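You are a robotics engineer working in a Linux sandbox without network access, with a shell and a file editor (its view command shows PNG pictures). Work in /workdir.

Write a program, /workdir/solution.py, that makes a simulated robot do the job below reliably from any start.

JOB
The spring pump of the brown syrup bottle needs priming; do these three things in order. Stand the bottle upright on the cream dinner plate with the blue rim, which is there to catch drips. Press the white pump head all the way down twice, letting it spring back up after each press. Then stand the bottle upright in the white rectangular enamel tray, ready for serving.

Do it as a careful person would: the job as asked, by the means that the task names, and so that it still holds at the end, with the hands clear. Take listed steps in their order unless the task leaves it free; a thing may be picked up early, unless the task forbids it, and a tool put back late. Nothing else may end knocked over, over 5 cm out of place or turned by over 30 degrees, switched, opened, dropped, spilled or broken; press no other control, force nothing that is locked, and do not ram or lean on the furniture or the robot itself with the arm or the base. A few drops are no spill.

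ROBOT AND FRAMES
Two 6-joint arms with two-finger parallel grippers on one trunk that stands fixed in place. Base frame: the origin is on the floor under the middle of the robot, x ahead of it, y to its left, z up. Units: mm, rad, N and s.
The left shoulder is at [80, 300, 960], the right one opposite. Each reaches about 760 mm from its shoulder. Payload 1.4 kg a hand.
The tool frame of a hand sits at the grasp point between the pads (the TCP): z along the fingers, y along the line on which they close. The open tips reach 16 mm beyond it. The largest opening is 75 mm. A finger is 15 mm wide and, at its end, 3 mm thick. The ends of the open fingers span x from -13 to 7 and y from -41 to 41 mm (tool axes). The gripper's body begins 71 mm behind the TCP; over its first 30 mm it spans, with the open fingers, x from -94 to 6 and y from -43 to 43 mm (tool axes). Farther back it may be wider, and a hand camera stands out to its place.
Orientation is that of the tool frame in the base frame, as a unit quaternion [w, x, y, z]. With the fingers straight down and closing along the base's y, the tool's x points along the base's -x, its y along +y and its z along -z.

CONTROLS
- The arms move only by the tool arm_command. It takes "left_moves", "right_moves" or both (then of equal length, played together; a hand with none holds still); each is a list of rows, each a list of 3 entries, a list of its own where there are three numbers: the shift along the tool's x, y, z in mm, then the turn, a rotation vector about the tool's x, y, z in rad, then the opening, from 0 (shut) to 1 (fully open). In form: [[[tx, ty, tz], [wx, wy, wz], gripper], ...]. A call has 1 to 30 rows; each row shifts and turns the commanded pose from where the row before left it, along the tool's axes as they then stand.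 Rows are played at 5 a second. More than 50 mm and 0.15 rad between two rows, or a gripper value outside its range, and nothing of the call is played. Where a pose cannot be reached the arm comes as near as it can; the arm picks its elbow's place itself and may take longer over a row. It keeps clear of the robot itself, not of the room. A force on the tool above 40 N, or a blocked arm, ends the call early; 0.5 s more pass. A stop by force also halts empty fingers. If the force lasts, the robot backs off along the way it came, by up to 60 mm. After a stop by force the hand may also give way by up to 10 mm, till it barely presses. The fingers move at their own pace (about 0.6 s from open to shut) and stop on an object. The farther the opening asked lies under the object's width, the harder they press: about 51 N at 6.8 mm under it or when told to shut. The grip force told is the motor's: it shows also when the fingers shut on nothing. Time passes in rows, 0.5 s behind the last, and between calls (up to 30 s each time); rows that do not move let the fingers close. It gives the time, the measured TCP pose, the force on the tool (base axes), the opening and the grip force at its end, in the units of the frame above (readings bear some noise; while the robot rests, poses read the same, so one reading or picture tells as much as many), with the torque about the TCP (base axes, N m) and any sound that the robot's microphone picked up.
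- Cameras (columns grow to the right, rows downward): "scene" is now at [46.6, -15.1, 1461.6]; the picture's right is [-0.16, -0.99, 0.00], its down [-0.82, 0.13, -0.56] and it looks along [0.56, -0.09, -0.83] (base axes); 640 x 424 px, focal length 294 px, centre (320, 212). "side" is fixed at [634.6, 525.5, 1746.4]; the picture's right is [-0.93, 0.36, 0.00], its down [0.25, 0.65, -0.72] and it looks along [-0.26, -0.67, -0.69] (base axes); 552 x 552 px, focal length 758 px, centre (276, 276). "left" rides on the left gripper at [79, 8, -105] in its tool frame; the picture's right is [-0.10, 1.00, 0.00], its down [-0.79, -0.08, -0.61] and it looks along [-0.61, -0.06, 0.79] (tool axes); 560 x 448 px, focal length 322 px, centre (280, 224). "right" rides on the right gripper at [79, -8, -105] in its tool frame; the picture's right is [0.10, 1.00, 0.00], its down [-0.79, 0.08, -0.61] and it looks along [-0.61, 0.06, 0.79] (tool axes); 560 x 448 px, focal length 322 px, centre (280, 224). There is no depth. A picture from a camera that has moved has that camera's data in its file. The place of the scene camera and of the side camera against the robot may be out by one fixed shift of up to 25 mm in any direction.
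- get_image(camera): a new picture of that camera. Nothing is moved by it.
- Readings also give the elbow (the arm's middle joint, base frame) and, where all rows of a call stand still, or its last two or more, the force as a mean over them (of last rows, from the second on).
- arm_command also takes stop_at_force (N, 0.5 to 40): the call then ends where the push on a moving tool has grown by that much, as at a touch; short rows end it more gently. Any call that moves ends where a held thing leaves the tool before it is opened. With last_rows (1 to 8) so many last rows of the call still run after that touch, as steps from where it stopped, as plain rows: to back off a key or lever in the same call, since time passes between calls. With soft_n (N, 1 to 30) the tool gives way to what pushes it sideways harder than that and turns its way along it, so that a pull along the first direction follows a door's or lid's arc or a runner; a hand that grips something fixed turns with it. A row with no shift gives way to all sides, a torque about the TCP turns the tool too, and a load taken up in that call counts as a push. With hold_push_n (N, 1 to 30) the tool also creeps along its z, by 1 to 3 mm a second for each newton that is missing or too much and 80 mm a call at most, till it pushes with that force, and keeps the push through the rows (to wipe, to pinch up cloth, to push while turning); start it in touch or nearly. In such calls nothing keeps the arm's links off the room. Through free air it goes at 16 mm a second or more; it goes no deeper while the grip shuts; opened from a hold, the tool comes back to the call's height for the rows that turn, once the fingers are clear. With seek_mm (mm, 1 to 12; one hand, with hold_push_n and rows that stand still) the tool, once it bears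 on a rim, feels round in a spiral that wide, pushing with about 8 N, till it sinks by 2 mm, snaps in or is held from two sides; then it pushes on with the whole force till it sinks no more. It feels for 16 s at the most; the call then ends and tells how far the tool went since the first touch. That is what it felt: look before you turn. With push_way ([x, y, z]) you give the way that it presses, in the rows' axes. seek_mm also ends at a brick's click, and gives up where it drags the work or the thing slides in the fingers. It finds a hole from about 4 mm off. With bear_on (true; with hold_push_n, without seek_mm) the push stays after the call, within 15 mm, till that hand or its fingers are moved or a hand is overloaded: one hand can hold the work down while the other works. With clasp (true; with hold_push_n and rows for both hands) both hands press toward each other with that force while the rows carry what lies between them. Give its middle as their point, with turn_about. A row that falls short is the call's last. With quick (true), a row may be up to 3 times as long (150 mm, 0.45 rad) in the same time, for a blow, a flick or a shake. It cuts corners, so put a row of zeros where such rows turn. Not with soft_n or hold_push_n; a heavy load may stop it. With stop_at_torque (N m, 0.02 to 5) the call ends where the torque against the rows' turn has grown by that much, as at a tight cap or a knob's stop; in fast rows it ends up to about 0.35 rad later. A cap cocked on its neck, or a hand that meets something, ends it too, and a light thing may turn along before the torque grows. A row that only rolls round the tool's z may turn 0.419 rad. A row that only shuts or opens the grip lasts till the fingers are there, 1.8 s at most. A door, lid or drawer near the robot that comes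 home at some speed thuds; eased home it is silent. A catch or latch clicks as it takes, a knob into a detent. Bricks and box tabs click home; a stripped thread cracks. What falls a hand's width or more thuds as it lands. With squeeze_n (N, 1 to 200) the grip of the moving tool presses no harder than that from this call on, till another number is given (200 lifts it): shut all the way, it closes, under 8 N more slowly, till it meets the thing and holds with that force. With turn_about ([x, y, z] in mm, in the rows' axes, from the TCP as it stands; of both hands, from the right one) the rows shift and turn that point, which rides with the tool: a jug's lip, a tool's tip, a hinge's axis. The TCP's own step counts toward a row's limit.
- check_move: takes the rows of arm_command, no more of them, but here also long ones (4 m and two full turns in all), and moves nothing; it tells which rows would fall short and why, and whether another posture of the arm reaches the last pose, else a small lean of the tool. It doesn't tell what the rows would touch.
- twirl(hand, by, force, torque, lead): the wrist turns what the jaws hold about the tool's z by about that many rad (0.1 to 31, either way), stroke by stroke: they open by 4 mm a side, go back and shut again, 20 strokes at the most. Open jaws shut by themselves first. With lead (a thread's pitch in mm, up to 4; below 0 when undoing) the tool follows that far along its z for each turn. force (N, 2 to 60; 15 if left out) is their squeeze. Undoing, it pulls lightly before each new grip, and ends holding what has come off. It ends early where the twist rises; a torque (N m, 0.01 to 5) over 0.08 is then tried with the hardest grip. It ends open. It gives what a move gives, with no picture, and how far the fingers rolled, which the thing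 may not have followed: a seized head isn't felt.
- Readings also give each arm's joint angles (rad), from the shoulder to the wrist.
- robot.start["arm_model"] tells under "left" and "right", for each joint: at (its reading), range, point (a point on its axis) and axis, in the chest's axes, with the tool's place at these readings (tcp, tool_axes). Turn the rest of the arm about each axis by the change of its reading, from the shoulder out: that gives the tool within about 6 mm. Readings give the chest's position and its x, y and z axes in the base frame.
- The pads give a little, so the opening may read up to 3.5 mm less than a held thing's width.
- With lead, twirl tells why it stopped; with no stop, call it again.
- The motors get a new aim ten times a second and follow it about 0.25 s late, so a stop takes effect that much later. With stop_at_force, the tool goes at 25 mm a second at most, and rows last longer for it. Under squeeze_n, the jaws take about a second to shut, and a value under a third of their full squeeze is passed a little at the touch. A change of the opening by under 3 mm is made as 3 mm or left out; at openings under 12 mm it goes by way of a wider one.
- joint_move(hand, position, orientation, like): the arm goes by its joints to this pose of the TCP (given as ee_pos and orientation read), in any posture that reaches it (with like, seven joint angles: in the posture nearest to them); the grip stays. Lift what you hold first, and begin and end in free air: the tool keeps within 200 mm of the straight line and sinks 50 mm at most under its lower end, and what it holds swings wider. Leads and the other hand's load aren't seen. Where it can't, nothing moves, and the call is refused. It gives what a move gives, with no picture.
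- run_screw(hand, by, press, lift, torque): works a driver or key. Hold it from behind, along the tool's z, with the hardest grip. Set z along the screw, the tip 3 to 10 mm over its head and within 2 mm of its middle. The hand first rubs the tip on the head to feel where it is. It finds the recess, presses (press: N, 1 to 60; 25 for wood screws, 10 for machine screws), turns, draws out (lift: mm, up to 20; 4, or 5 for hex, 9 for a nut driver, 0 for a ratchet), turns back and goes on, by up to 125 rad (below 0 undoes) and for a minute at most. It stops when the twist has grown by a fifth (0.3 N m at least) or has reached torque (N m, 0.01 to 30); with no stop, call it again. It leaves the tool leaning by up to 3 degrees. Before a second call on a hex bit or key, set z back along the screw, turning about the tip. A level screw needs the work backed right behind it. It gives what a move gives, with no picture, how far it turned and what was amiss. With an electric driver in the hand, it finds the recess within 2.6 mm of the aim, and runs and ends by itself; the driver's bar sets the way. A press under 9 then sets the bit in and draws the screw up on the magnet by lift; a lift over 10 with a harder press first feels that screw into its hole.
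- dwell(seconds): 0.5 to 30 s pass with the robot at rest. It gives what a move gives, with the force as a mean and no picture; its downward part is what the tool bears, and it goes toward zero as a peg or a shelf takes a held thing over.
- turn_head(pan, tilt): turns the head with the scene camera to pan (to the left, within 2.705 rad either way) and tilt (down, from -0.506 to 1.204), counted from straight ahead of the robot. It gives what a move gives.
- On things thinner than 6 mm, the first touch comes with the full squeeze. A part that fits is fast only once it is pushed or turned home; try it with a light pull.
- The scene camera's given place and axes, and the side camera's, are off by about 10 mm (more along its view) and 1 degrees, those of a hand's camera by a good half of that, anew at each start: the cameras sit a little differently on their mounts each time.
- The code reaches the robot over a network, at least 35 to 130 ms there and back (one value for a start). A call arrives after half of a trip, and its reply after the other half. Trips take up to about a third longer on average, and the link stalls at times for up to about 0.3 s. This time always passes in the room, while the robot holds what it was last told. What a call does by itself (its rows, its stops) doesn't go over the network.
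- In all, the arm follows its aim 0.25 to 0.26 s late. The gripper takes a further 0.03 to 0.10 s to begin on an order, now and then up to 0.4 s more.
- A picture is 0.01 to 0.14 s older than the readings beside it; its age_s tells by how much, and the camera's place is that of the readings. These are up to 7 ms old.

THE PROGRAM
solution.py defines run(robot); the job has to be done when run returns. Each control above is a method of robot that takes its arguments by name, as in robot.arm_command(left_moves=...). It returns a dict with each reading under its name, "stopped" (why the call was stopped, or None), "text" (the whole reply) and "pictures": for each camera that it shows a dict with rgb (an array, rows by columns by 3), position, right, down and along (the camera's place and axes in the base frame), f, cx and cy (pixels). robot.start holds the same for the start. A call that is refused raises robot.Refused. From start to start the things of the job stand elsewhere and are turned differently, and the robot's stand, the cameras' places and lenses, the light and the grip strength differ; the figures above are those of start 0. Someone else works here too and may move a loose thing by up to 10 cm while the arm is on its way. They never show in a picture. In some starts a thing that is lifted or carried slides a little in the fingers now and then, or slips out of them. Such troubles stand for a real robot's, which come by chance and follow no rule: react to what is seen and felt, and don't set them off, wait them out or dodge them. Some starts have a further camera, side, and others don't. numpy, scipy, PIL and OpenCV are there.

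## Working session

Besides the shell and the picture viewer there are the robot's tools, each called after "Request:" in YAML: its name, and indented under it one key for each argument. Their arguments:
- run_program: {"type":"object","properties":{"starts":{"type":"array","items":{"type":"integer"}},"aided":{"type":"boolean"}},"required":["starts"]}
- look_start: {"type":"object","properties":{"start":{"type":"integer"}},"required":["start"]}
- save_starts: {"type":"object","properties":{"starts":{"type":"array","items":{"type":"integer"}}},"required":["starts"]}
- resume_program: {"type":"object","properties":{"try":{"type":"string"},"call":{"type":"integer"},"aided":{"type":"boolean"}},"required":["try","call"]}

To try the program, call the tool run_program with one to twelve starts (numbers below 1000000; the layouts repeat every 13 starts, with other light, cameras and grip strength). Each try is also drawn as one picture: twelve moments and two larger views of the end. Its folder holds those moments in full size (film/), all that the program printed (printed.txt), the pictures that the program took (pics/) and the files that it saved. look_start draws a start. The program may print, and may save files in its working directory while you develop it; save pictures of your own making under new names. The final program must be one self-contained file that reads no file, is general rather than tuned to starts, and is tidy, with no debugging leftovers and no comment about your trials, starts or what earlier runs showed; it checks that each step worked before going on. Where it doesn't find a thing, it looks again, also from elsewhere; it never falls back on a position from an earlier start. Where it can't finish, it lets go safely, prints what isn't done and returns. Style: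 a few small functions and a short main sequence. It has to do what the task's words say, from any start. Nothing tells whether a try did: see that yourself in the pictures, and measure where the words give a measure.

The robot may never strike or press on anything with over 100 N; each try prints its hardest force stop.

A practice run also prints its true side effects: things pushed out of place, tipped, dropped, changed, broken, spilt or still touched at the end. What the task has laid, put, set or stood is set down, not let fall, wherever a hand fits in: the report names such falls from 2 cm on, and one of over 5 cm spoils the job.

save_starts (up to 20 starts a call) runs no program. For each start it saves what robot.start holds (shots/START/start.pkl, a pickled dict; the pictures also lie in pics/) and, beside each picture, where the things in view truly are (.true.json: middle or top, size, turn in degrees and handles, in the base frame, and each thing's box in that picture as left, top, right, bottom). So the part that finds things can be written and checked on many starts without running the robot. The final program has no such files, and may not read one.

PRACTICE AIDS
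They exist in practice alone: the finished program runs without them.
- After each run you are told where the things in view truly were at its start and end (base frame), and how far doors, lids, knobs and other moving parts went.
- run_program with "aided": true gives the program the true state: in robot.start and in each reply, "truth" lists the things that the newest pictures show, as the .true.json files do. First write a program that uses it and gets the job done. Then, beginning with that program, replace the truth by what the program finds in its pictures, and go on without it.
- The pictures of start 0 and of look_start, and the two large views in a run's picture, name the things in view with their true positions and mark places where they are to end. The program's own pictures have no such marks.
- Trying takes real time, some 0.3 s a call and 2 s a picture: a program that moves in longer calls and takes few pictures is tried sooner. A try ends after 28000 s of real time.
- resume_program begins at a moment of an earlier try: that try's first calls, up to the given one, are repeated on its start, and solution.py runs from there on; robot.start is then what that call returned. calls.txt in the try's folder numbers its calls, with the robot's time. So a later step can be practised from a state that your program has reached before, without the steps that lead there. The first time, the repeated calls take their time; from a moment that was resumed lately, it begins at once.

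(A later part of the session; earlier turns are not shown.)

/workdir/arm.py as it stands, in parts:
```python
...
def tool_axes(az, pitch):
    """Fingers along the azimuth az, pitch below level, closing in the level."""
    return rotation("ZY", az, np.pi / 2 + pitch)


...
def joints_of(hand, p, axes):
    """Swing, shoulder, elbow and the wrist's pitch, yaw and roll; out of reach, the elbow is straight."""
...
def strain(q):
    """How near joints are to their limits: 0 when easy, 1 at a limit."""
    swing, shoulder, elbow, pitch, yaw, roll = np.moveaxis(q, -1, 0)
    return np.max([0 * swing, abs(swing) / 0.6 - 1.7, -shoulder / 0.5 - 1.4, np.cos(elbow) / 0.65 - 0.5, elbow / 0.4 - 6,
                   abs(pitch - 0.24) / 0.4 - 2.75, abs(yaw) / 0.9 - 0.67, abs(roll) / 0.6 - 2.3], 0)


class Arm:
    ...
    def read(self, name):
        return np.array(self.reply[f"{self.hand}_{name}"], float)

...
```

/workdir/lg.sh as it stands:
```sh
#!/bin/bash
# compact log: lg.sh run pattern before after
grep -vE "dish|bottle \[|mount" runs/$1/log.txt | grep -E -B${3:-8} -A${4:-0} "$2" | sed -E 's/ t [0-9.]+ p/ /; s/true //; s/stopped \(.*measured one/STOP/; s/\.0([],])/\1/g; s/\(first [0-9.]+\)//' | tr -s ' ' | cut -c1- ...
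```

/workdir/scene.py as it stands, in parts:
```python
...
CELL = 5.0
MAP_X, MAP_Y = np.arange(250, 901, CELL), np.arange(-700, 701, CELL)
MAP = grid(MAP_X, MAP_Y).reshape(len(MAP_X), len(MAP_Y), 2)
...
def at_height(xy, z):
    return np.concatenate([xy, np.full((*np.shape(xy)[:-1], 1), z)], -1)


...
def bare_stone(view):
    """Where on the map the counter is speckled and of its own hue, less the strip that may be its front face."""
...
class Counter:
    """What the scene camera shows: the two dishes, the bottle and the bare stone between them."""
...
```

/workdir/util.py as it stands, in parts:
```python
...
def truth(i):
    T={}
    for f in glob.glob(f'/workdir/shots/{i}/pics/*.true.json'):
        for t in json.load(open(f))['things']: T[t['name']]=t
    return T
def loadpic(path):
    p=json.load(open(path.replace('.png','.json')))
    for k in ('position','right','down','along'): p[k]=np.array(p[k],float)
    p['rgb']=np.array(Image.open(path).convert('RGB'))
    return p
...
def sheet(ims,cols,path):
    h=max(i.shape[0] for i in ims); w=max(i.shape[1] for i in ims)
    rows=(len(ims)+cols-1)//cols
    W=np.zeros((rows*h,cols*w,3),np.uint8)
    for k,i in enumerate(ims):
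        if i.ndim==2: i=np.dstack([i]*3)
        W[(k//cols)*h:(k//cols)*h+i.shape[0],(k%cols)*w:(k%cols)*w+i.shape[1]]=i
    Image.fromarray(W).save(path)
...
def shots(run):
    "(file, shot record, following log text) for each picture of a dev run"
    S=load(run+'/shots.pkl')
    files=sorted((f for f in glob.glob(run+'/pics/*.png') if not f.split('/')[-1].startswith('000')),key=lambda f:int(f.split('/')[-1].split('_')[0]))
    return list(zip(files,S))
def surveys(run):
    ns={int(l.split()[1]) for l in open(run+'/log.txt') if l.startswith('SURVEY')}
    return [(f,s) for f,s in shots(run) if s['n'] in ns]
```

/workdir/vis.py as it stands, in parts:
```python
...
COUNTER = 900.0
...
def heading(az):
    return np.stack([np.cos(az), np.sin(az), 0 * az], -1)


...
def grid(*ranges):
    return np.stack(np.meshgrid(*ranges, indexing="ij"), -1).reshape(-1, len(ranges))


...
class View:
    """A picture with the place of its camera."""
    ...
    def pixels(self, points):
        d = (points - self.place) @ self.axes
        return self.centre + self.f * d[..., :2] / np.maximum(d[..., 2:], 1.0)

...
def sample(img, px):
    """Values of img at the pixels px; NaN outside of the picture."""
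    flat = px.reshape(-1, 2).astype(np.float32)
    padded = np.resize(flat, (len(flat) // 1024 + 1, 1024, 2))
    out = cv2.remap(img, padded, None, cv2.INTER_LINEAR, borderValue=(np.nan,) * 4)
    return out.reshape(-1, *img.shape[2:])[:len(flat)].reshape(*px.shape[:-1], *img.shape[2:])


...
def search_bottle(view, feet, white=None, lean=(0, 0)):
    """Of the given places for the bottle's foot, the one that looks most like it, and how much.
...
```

```bash
cd /workdir && echo 12; ./lg.sh 017_start12 "STROKES (0|1)" 9 0 | sed -E 's/\| \[[^]]*\]//' | cut -c1-135; echo 11; ./lg.sh 017_start11 "STROKES" 7 0 | sed -E 's/\| \[[^]]*\]//' | cut -c1-135
```

```text
12
 105 r [ 433. -142.4 1069.6] az 30 pi 45 err [-1.6 0.6 16.9] load -19.3 w 0.0  tilt 0 yaw -4.0 pump 16.0
 sight 106 [ -1.1 0.2 -41.6] jump [-0. -0.4 -1. ] lean [1.4 4.6] sunk 4.4 sup 0.62  tilt 0 yaw -4.0 pump 16.0
 107 r [ 433. -142.4 1068.5] az 30 pi 45 err [-1.8 1.3 17.3] load -21.9 w 0.0  tilt 0 yaw -4.0 pump 16.0
 sight 108 [ -1.1 -0.2 -41.6] jump [-0.2 1.2 -0.7] lean [2. 4.9] sunk 4.4 sup 0.62  tilt 0 yaw -4.0 pump 16.0
 109 r [ 433. -142.4 1067.8] az 30 pi 45 err [-2. 1.2 16.9] load -24.6 w 0.0  tilt 0 yaw -4.0 pump 16.0
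 sight 110 [ -1.1 -0.2 -41.6] jump [-0.1 0. -1.3] lean [2. 4.7] sunk 4.3 sup 0.61  tilt 0 yaw -4.0 pump 16.0
 111 r [ 433. -142.4 1066.7] az 30 pi 45 err [-2.4 0.8 17.6] load -27.2 w 0.0  tilt 0 yaw -4.0 pump 16.0
 sight 112 [ -1.1 -0.3 -41.5] jump [-0.8 -0.9 -0.3] lean [1.8 5.3] sunk 4.5 sup 0.62  tilt 0 yaw -4.0 pump 16.0
 113 r [ 433. -142.4 1066.3] az 30 pi 45 err [20.4 10.4 51.7] load -29.9 w 0.0 STOP  tilt 0 yaw -4.0 pump -0.0
 STROKES 0
--
 162 r [ 429.4 -143.9 1069.8] az 15 pi 45 err [-1. 2.2 17.2] load -19.0 w 0.0  tilt 0 yaw -4.0 pump 16.0
 sight 163 [ 1.6 1.3 -41.5] jump [-1.3 1. -0.7] lean [-0.1 5.9] sunk 4.5 sup 0.58  tilt 0 yaw -4.0 pump 16.0
 164 r [ 429.4 -143.9 1069. ] az 15 pi 45 err [-2.2 1.5 17.3] load -21.7 w 0.0  tilt 0 yaw -4.0 pump 16.0
 sight 165 [ 2.7 1.6 -41.4] jump [ 0.7 -0.4 -0.9] lean [-0.3 6. ] sunk 4.5 sup 0.60  tilt 0 yaw -4.0 pump 16.0
 166 r [ 429.4 -143.9 1068.3] az 15 pi 45 err [-1.2 1.1 17.1] load -24.3 w 0.0  tilt 0 yaw -4.0 pump 16.0
 sight 167 [ 1.9 1.7 -41.6] jump [-0.5 -0.1 -0.9] lean [-0.5 5.9] sunk 4.3 sup 0.58  tilt 0 yaw -4.0 pump 16.0
 168 r [ 429.4 -143.9 1067.4] az 15 pi 45 err [-3.2 1.9 17.2] load -26.9 w 0.0  tilt 0 yaw -4.0 pump 16.0
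 sight 169 [ 3.9 2.1 -41.7] jump [ 0.1 1.7 -1.2] lean [-0.3 6.2] sunk 4.1 sup 0.59  tilt 0 yaw -4.0 pump 16.0
 170 r [ 429.4 -143.9 1066.6] az 15 pi 45 err [18.7 8.5 48.8] load -29.6 w 0.0 STOP  tilt 0 yaw -4.0 pump -0.0
 STROKES 0
--
 sight 206 [-14.5 -5.7 -42.1] jump [-0.1 -0.3 -0.9] lean [1. 2.7] sunk 9.4 sup 0.66  tilt 0 yaw -4.0 pump 9.9
 207 r [ 434.6 -141.7 1079.3] az 0 pi 45 err [ 8.2 7.8 14.1] load -12.9 w 0.0  tilt 0 yaw -4.0 pump 12.9
 sight 208 [-14.5 -5.7 -39.6] jump [-0.7 0.5 -1.1] lean [0.3 2.8] sunk 12.0 sup 0.65  tilt 0 yaw -4.0 pump 13.0
 209 r [ 434.6 -141.7 1075.4] az 0 pi 45 err [ 7.5 6.1 12.5] load -15.2 w 0.0  tilt 0 yaw -4.0 pump 15.7
 sight 210 [-14.9 -5.5 -36.5] jump [-0.6 -1.5 -2.5] lean [-0.2 2.7] sunk 14.8 sup 0.68  tilt 0 yaw -4.0 pump 15.7
 211 r [ 434.6 -141.7 1069.9] az 0 pi 45 err [ 6.9 7.8 16.2] load -17.2 w 0.0  tilt 0 yaw -4.0 pump 16.0
 sight 212 [-14.8 -5.6 -36.4] jump [-0.3 1.4 -2. ] lean [0. 2.6] sunk 14.8 sup 0.69  tilt 0 yaw -4.0 pump 16.0
 213 r [ 434.6 -141.7 1068.1] az 0 pi 45 err [ 7.7 7.1 13.9] load -19.9 w 0.0  tilt 0 yaw -4.0 pump 16.0
 sight 214 [-15.3 -5.8 -35.6] jump [-0.5 -0.2 -2.9] lean [0.4 3.5] sunk 15.4 sup 0.68  tilt 0 yaw -4.0 pump 16.0
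 STROKES 1
11
 sight 167 [ 14.2 1.3 -40.2] jump [ 1.3 0.3 -1.3] lean [-0.1 2.7] sunk 12.8 sup 0.64  tilt 0 yaw 44.0 pump 13.5
 168 r [ 670.8 -285.8 1060.1] az 25 pi 20 err [-3.6 -2.1 14.9] load -17.7 w 0.0  tilt 0 yaw 44.0 pump 15.0
 sight 169 [ 13.9 1. -38.7] jump [-0.2 -0.4 -2.5] lean [0.2 2.7] sunk 14.4 sup 0.65  tilt 0 yaw 44.0 pump 15.0
 170 r [ 670.8 -285.8 1057. ] az 25 pi 20 err [-5.1 -1.4 11.6] load -19.0 w 0.0  tilt 0 yaw 44.0 pump 16.0
 sight 171 [ 14.2 0.7 -37.7] jump [-0.2 0. -4.4] lean [-0.4 2.8] sunk 15.5 sup 0.64  tilt 0 yaw 44.0 pump 16.0
 172 r [ 670.8 -285.8 1050.6] az 25 pi 20 err [-3. -2.4 17.4] load -20.0 w 0.0  tilt 0 yaw 44.0 pump 16.0
 sight 173 [ 11.7 1.2 -37.9] jump [-1.7 -0.3 -0.9] lean [0.3 2.9] sunk 15.5 sup 0.61  tilt 0 yaw 44.0 pump 16.0
 STROKES 1
--
 181 r [ 670.3 -284.7 1107.9] az 25 pi 20 err [-1. -1. 3.4] load 0.0 w 0.0  tilt 0 yaw 44.0 pump -0.0
 sight 182 [ 10.7 1.2 -60.5] jump [-1.9 0.7 1.1] lean [-0.9 0.8] sunk 0.0 sup 0.60  tilt 0 yaw 44.0 pump -0.0
 183 r [ 670.3 -284.7 1093.3] az 25 pi 20 err [ 4.2 -1.6 11.4] load -0.3 w 0.0  tilt 0 yaw 44.0 pump -0.0
 184 r [ 670.3 -284.7 1086.7] az 25 pi 20 err [ 5.2 -2.1 16.9] load -1.3 w 0.0  tilt 0 yaw 44.0 pump -0.0
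 185 r [ 670.3 -284.7 1085.6] az 25 pi 20 err [ 4.1 -1.7 17.3] load -2.7 w 0.0  tilt 0 yaw 44.0 pump -0.0
 186 r [ 670.3 -284.7 1084.9] az 25 pi 20 err [ 3.9 -1.7 17. ] load -4.2 w 0.0  tilt 0 yaw 44.0 pump -0.0
 sight 187 [ 13.2 3.3 -60.4] jump [ 6.5 0.8 -9.7] lean [0.9 0.7] sunk -8.0 sup 0.40  tilt 0 yaw 44.0 pump -0.0
 STROKES 1
--
 sight 236 [ 13. -2.6 -37.6] jump [-0.8 -0.2 -1.1] lean [-2. 1.6] sunk 13.6 sup 0.57  tilt 0 yaw 44.0 pump 14.5
 237 r [ 669.6 -274.1 1057.9] az -35 pi 10 err [ 1. 3.4 14.8] load -18.9 w 0.0  tilt 0 yaw 44.0 pump 15.5
 sight 238 [ 13.8 -3.1 -36.3] jump [ 0.8 0.5 -2.7] lean [-0.8 1.7] sunk 14.3 sup 0.55  tilt 0 yaw 44.0 pump 15.5
 239 r [ 669.6 -274.1 1054.7] az -35 pi 10 err [ 1.4 4. 12.6] load -20.2 w 0.0  tilt 0 yaw 44.0 pump 16.0
 sight 240 [ 14.1 -3. -35.8] jump [ 0.1 0.6 -4. ] lean [-1. 1.7] sunk 14.7 sup 0.56  tilt 0 yaw 44.0 pump 16.0
 241 r [ 669.6 -274.1 1049.3] az -35 pi 10 err [ 1.6 4.1 17.2] load -21.4 w 0.0  tilt 0 yaw 44.0 pump 16.0
 sight 242 [ 13.8 -3.1 -35.5] jump [-0.2 0.4 -0.4] lean [-0.8 1.6] sunk 14.7 sup 0.56  tilt 0 yaw 44.0 pump 16.0
 STROKES 2
```

```bash
cd /workdir && sed -n 78,84p runs/017_start10/calls.txt | cut -c1-420; echo 9;  ./lg.sh 017_start9 "confirm" 3 7 | sed -E 's/\| \[[^]]*\]//; s/w 0.0.*pump/pump/; s/tilt.*pump/pump/' | cut -c1-120 | sed -n '25,48p'; echo 12; ./lg.sh 017_start12 "confirm" 3 7 | sed -E 's/\| \[[^]]*\]//; s/w 0.0.*pump/pump/; s/tilt.*pump/pump/' | cut -c1-120 | sed -n '13,23p;37,48p'
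```

```text
78 67.3 s joint_move
79 67.4 s get_image
80 70.5 s arm_command
81 71.4 s joint_move
82 72.2 s joint_move
83 74.7 s arm_command
84 76.0 s arm_command
9
 119 r [ 469.8 -258.9 1120.3] az 25 pi 45 err [-3. -1.3 -1.5] load 0.0 pump -0.0
 sight 120 [ 2.7 -0.4 -66.8] jump [-6.3 -1.9 -1.4] lean [-0.2 3.2] sunk -0.0 sup 0.69  pump -0.0
 held [0. 0. 0.] score 1.81
 confirm [31.3 6.4 -0. ] [31.3 6.4]
 122 r [ 469.8 -258.9 1100.8] az 25 pi 45 err [ 4.9 -0.6 8.2] load 0.2 pump -0.0
 123 r [ 469.8 -258.9 1091. ] az 25 pi 45 err [ 8.9 0.5 14.9] load -1.1 pump -0.0
 124 r [ 469.8 -258.9 1087.9] az 25 pi 45 err [10.8 1. 15.1] load -3.6 pump -0.0
 sight 125 [-11.3 3.4 -54.7] jump [ 1. -0.1 -3.1] lean [0. 2.2] sunk -1.6 sup 0.62  pump -0.0
 126 r [ 469.8 -258.9 1085. ] az 25 pi 45 err [11.1 0.6 13.2] load -6.0 pump 2.7
 sight 127 [-11.7 3.9 -50.6] jump [-2. -0.3 -0.3] lean [-0.6 4.6] sunk 6.4 sup 0.57  pump 2.7
 128 r [ 469.8 -258.9 1080.2] az 25 pi 45 err [11.3 0.6 13.2] load -8.2 pump 5.5
--
 173 r [ 464.3 -259.8 1119.6] az 10 pi 45 err [-1.9 -0.9 -0.9] load 0.0 pump -0.0
 sight 174 [ 6.5 -0.5 -67.4] jump [ 0. -0.9 -1.8] lean [0.2 1.3] sunk -0.0 sup 0.73  pump -0.0
 held [ 2.5 -2.5 0. ] score 1.70
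 confirm [31.9 5.6 -0.7] [ 0.6 -0.8]
 176 r [ 464.3 -259.8 1100.7] az 10 pi 45 err [ 2.8 -0.4 8.4] load 0.1 pump -0.0
 177 r [ 464.3 -259.8 1091.1] az 10 pi 45 err [ 8.4 0. 17. ] load -1.2 pump -0.0
 178 r [ 464.3 -259.8 1090.1] az 10 pi 45 err [ 6.3 -0.5 15.3] load -4.1 pump 1.8
 sight 179 [ -2.7 -0.1 -56.1] jump [-0.7 -0.5 -2.3] lean [-0. 1.2] sunk 1.2 sup 0.69  pump 1.8
 180 r [ 464.3 -259.8 1087.4] az 10 pi 45 err [ 4.9 -0.3 13.9] load -6.6 pump 5.2
 sight 181 [ -2.2 -0.4 -52.2] jump [-1.2 -0.3 -0. ] lean [-0.1 1.3] sunk 5.0 sup 0.74  pump 5.2
 182 r [ 464.3 -259.8 1083.3] az 10 pi 45 err [ 3. -0.3 14. ] load -8.9 pump 8.2
--
12
 86 r [ 433. -142.4 1126. ] az 30 pi 45 err [-2.1 -1.7 -1.5] load 0.0 pump -0.0
 sight 87 [ 3.9 1.8 -65.3] jump [-4.7 1.3 -0.7] lean [0.3 1.5] sunk 0.0 sup 0.67  pump -0.0
 held [0. 0. 0.] score 1.64
 confirm [-0.2 -4.1 7.2] [-0.2 -4.1]
 89 r [ 433. -142.4 1106.5] az 30 pi 45 err [ 3.6 1.2 10.3] load 0.2 pump -0.0
 90 r [ 433. -142.4 1098.8] az 30 pi 45 err [ 6.7 2.6 17.1] load -1.4 pump -0.0
 91 r [ 433. -142.4 1097.9] az 30 pi 45 err [ 4.9 2.4 14.8] load -4.1 pump 2.0
 sight 92 [ -4.3 2.7 -56.3] jump [ 0.3 0.5 -2.6] lean [0.4 1.5] sunk 1.3 sup 0.61  pump 2.0
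 93 r [ 433. -142.4 1094.7] az 30 pi 45 err [ 2.4 2. 14.8] load -6.4 pump 4.5
 sight 94 [ -3. 1.9 -53.2] jump [-1.3 0.5 -0.4] lean [0.8 1.5] sunk 4.1 sup 0.64  pump 4.6
 95 r [ 433. -142.4 1091.5] az 30 pi 45 err [ 1.1 0.5 13. ] load -8.7 pump 8.3
 194 r [ 434.6 -141.7 1127.6] az 0 pi 45 err [-3.4 -1. -1.5] load 0.0 pump -0.0
 sight 195 [ 3.1 0.2 -66.8] jump [-4.8 1.4 0.1] lean [0.6 2.4] sunk 0.0 sup 0.70  pump -0.0
 held [0. 0. 0.] score 1.53
 confirm [ 0.1 -6.8 7.3] [ 1.3 -1.4]
 197 r [ 434.6 -141.7 1108.1] az 0 pi 45 err [4.5 3. 9.6] load 0.3 pump -0.0
 198 r [ 434.6 -141.7 1099.7] az 0 pi 45 err [ 8.2 4.8 14.1] load -1.3 pump -0.0
 199 r [ 434.6 -141.7 1095.8] az 0 pi 45 err [10.4 6.2 14.6] load -3.7 pump 0.3
 sight 200 [-13.9 -5. -52.1] jump [-2.6 1.3 -1.5] lean [0.2 2. ] sunk -0.0 sup 0.58  pump 0.3
 201 r [ 434.6 -141.7 1092.4] az 0 pi 45 err [ 9.9 6.3 13.6] load -6.1 pump 3.0
 sight 202 [-14.3 -5.6 -49.1] jump [-1.5 -0. -1. ] lean [0.5 2.9] sunk 2.9 sup 0.61  pump 3.0
 203 r [ 434.6 -141.7 1088. ] az 0 pi 45 err [ 9. 6.5 13.9] load -8.4 pump 6.0
--
```

```bash
cd /workdir && ls runs/017_start10/pics | sed -n 1,40p | tr '\n' ' '; ls runs/017_start10/film; python3 - <<'E'
for f in ('vis','scene','arm'): exec(open(f+'.py').read())
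np.set_printoptions(precision=2,suppress=True)
for p in ([356.9,-373.8,1069.9],[381.5,-371.6,1082.9]):
    q=joints_of('right',np.array(p),tool_axes(np.radians(10),np.radians(45))); print(q,strain(q))
E
```

```text
000_left.json 000_left.png 000_right.json 000_right.png 000_scene.json 000_scene.png 000_side.json 000_side.png 004_scene.json 004_scene.png 005_right.json 005_right.png 007_right.json 007_right.png 011_right.json 011_right.png 015_right.json 015_right.png 018_right.json 018_right.png 021_right.json 021_right.png 023_right.json 023_right.png 025_right.json 025_right.png 026_scene.json 026_scene.png 056_scene.json 056_scene.png 059_scene.json 059_scene.png 082_scene.json 082_scene.png 083_scene.json 083_scene.png 087_right.json 087_right.png 100_scene.json 100_scene.png 00_0s.png
01_19s.png
02_41s.png
03_60s.png
04_76s.png
05_95s.png
06_113s.png
07_138s.png
08_161s.png
09_197s.png
10_224s.png
11_245s.png
[-0.4  -0.32  1.63  1.13 -0.39 -0.43] -0.0
[-0.35 -0.23  1.51  1.14 -0.36 -0.39] -0.0
```

```bash
cd /workdir && python3 - <<'E'
import util,numpy as np,cv2
from PIL import Image
ims=[np.array(Image.open('runs/017_start10/'+f).convert('RGB')) for f in ('film/04_76s.png','pics/087_right.png','pics/083_scene.png')]
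print([i.shape for i in ims])
util.sheet([cv2.resize(i,None,fx=424/i.shape[0],fy=424/i.shape[0]) for i in ims],3,'tmp.png')
E
```

```text
[(400, 640, 3), (448, 560, 3), (424, 640, 3)]
```

View /workdir/tmp.png

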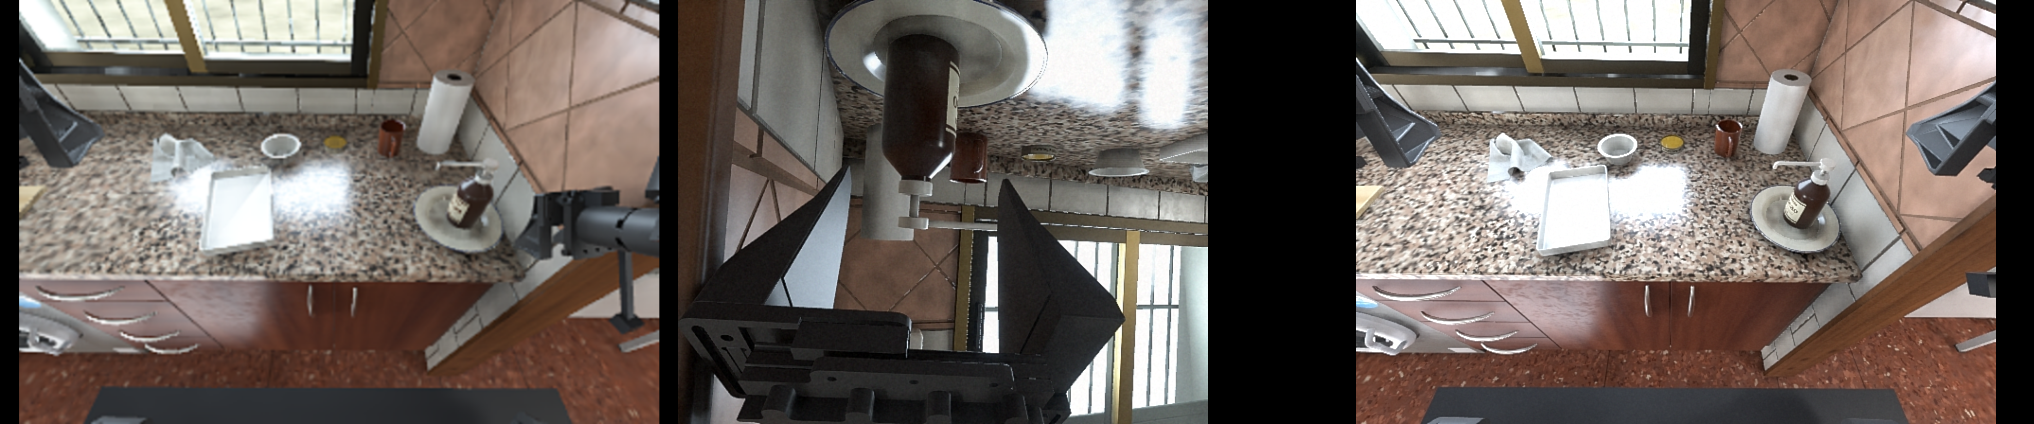

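```bash
cd /workdir && cat > t_wall.py <<'E'
import glob,json
for f in ('vis','scene','arm'): exec(open(f+'.py').read())
import util
def log(*a): pass
log_curve=log_survey=log
ims=[]
for i in range(13):
    run=f'runs/016_start{i}' if i<6 else f'runs/017_start{i}'
    f,s=util.surveys(run)[0]; v=View(util.loadpic(f)); c=Counter(None); c.read(v)
    T=util.truth(i); door=T.get('right window cupboard door',{}).get('centre'); roll=T.get('kitchen roll',{}).get('centre')
    stone=c.room>0
    band=stone[(MAP_X>350)&(MAP_X<800)]
    cnt=band.sum(0); ys=MAP_Y[cnt>=8]
    err=np.array(T['dirty plate']['centre'][:2])-c.plate.middle[:2]
    print(i,'stone end',ys.min(),ys.max(),'err',err.round(),'door',door,'roll',roll,'plate',T['dirty plate']['centre'])
    im=np.nan_to_num(sample(v.rgb,v.pixels(at_height(MAP,COUNTER)))).astype(np.uint8); im[stone]=im[stone]*[.6,1,.6]
    ims.append(cv2.resize(im[::-1,::-1],None,fx=1.5,fy=1.5))
util.sheet(ims,4,'tmp.png')
E
python3 t_wall.py
```

```text
0 stone end -700.0 700.0 err [ 17. -15.] door None roll None plate [505.0, -417.0, 912.0]
1 stone end -615.0 700.0 err [  0. -13.] door [408.0, -204.0, 504.0] roll None plate [584.0, -318.0, 912.0]
2 stone end -560.0 700.0 err [8. 3.] door [408.0, -304.0, 504.0] roll None plate [606.0, -176.0, 912.0]
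3 stone end -570.0 700.0 err [25. 17.] door [408.0, -304.0, 504.0] roll None plate [600.0, -278.0, 912.0]
4 stone end -625.0 700.0 err [ 3. 21.] door None roll None plate [473.0, -305.0, 912.0]
5 stone end -695.0 700.0 err [12.  5.] door [408.0, -254.0, 504.0] roll None plate [517.0, -259.0, 912.0]
6 stone end -620.0 700.0 err [ -1. -21.] door [408.0, -404.0, 504.0] roll None plate [561.0, -295.0, 912.0]
7 stone end -545.0 700.0 err [-10.  -7.] door [408.0, -304.0, 504.0] roll None plate [581.0, -341.0, 912.0]
8 stone end -565.0 700.0 err [-7. 21.] door None roll None plate [431.0, -315.0, 912.0]
9 stone end -700.0 700.0 err [29.  4.] door [408.0, -254.0, 504.0] roll None plate [467.0, -273.0, 912.0]
10 stone end -625.0 700.0 err [ 6. -7.] door [408.0, -204.0, 504.0] roll None plate [542.0, -326.0, 912.0]
11 stone end -580.0 700.0 err [-47.  21.] door [508.0, -304.0, 504.0] roll None plate [689.0, -293.0, 912.0]
12 stone end -690.0 700.0 err [-1. -7.] door None roll [830.0, -390.0, 1015.0] plate [434.0, -157.0, 912.0]
```

View /workdir/tmp.png

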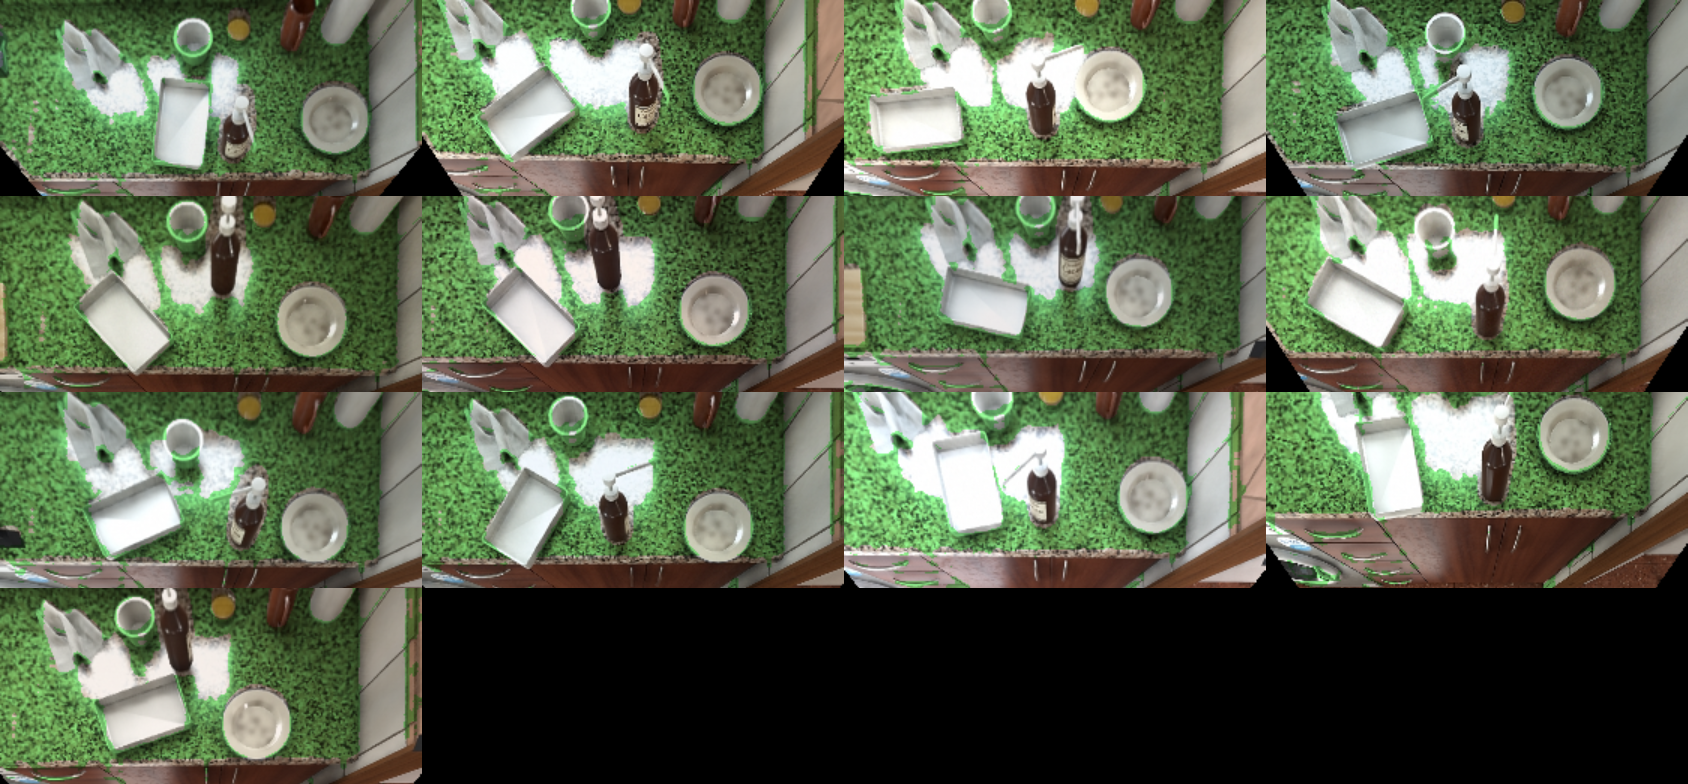

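```bash
cd /workdir && cat > t_conf.py <<'E'
import glob,re
for f in ('vis','scene','arm'): exec(open(f+'.py').read())
import util
def log(*a): pass
log_curve=log_survey=log
pos,neg=[],[]
span=np.arange(-15,16,2.5)
for run in sorted(glob.glob('runs/017_start*')):
    S={s['n']:f for f,s in util.shots(run)}; n=None; foot=None
    for l in open(run+'/log.txt'):
        if l.startswith('SURVEY'): foot=np.array(re.findall(r'-?[\d.]+',l)[1:4],float)
        if l.startswith('  sight'): n=int(l.split()[1])
        if l.startswith('  confirm'):
            v=View(util.loadpic(S[n+1]))
            p=search_bottle(v,foot+grid(span,span,[0]))[1]
            q=[search_bottle(v,foot+r*heading(a)+grid(span,span,[0]))[1] for a in np.arange(8)*np.pi/4 for r in (50,90) if (foot+r*heading(a))[0]>390]
            pos.append(p); neg+=q
print(np.sort(pos).round(2)); print(np.percentile(neg,[50,90,95,99,100]).round(2))
for i in range(13):
    run=f'runs/016_start{i}' if i<6 else f'runs/017_start{i}'
    out=[]
    for f,s in util.surveys(run)[:3]:
        v=View(util.loadpic(f)); room=CELL*cv2.distanceTransform(bare_stone(v).astype(np.uint8),cv2.DIST_L2,5)
        out.append([float(MAP_Y[(room[5:]>k).any(0)].min()-k) for k in (14,19,24)])
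    print(i,out)
E
python3 t_conf.py
```

```text
[0.32 0.79 0.83 0.87 0.98 0.98 0.98 1.04 1.06 1.09 1.09 1.1  1.1  1.11
 1.12 1.22 1.3  1.44 1.48 1.5  1.5  1.53 1.62 1.63 1.64 1.65 1.7  1.71
 1.77 1.79 1.8  1.81 1.96 2.06]
[0.57 1.04 1.19 1.42 1.56]
0 [[-714.0, -719.0, -724.0], [-714.0, -719.0, -724.0], [-714.0, -719.0, -724.0]]
1 [[-619.0, -619.0, -619.0], [-619.0, -619.0, -619.0], [-619.0, -619.0, -619.0]]
2 [[-569.0, -569.0, -569.0], [-569.0, -569.0, -569.0], [-569.0, -569.0, -569.0]]
3 [[-574.0, -574.0, -574.0], [-574.0, -574.0, -574.0], [-574.0, -574.0, -574.0]]
4 [[-629.0, -629.0, -629.0], [-629.0, -629.0, -629.0], [-629.0, -629.0, -629.0]]
5 [[-714.0, -719.0, -724.0], [-714.0, -719.0, -724.0], [-714.0, -719.0, -724.0]]
6 [[-624.0, -624.0, -624.0], [-624.0, -624.0, -624.0], [-624.0, -624.0, -624.0]]
7 [[-559.0, -554.0, -554.0], [-554.0, -554.0, -549.0], [-554.0, -554.0, -554.0]]
8 [[-574.0, -574.0, -574.0], [-574.0, -569.0, -569.0], [-574.0, -574.0, -574.0]]
9 [[-714.0, -719.0, -724.0], [-714.0, -719.0, -724.0], [-714.0, -719.0, -724.0]]
10 [[-639.0, -634.0, -634.0], [-634.0, -629.0, -629.0], [-639.0, -629.0, -629.0]]
11 [[-589.0, -589.0, -589.0], [-589.0, -589.0, -589.0], [-589.0, -589.0, -589.0]]
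12 [[-714.0, -719.0, -724.0], [-714.0, -719.0, -724.0], [-714.0, -719.0, -724.0]]
```

```bash
cd /workdir && cat > t_wall2.py <<'E'
for f in ('vis','scene','arm'): exec(open(f+'.py').read())
import util
def log(*a): pass
log_curve=log_survey=log
ims=[]
for i in (1,10,5):
    run=f'runs/016_start{i}' if i<6 else f'runs/017_start{i}'
    f,s=util.surveys(run)[0]; v=View(util.loadpic(f))
    room=CELL*cv2.distanceTransform(bare_stone(v).astype(np.uint8),cv2.DIST_L2,5)
    print(i,[(int(y),int(r),int(MAP_X[k])) for y,r,k in zip(MAP_Y,room.max(0),room.argmax(0))][:60:4])
E
python3 t_wall2.py
```

```text
1 [(-700, 0, 250), (-680, 5, 705), (-660, 0, 250), (-640, 0, 250), (-620, 10, 595), (-600, 20, 900), (-580, 17, 750), (-560, 5, 745), (-540, 0, 250), (-520, 0, 250), (-500, 5, 900), (-480, 5, 870), (-460, 5, 630), (-440, 14, 825), (-420, 28, 820)]
10 [(-700, 0, 250), (-680, 0, 250), (-660, 0, 250), (-640, 0, 250), (-620, 15, 575), (-600, 25, 740), (-580, 10, 740), (-560, 5, 735), (-540, 5, 710), (-520, 0, 250), (-500, 5, 895), (-480, 5, 860), (-460, 5, 615), (-440, 17, 825), (-420, 35, 820)]
5 [(-700, 35, 805), (-680, 15, 710), (-660, 5, 740), (-640, 5, 725), (-620, 5, 705), (-600, 0, 250), (-580, 7, 900), (-560, 5, 865), (-540, 5, 835), (-520, 10, 820), (-500, 24, 815), (-480, 41, 810), (-460, 60, 775), (-440, 76, 755), (-420, 95, 690)]
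```

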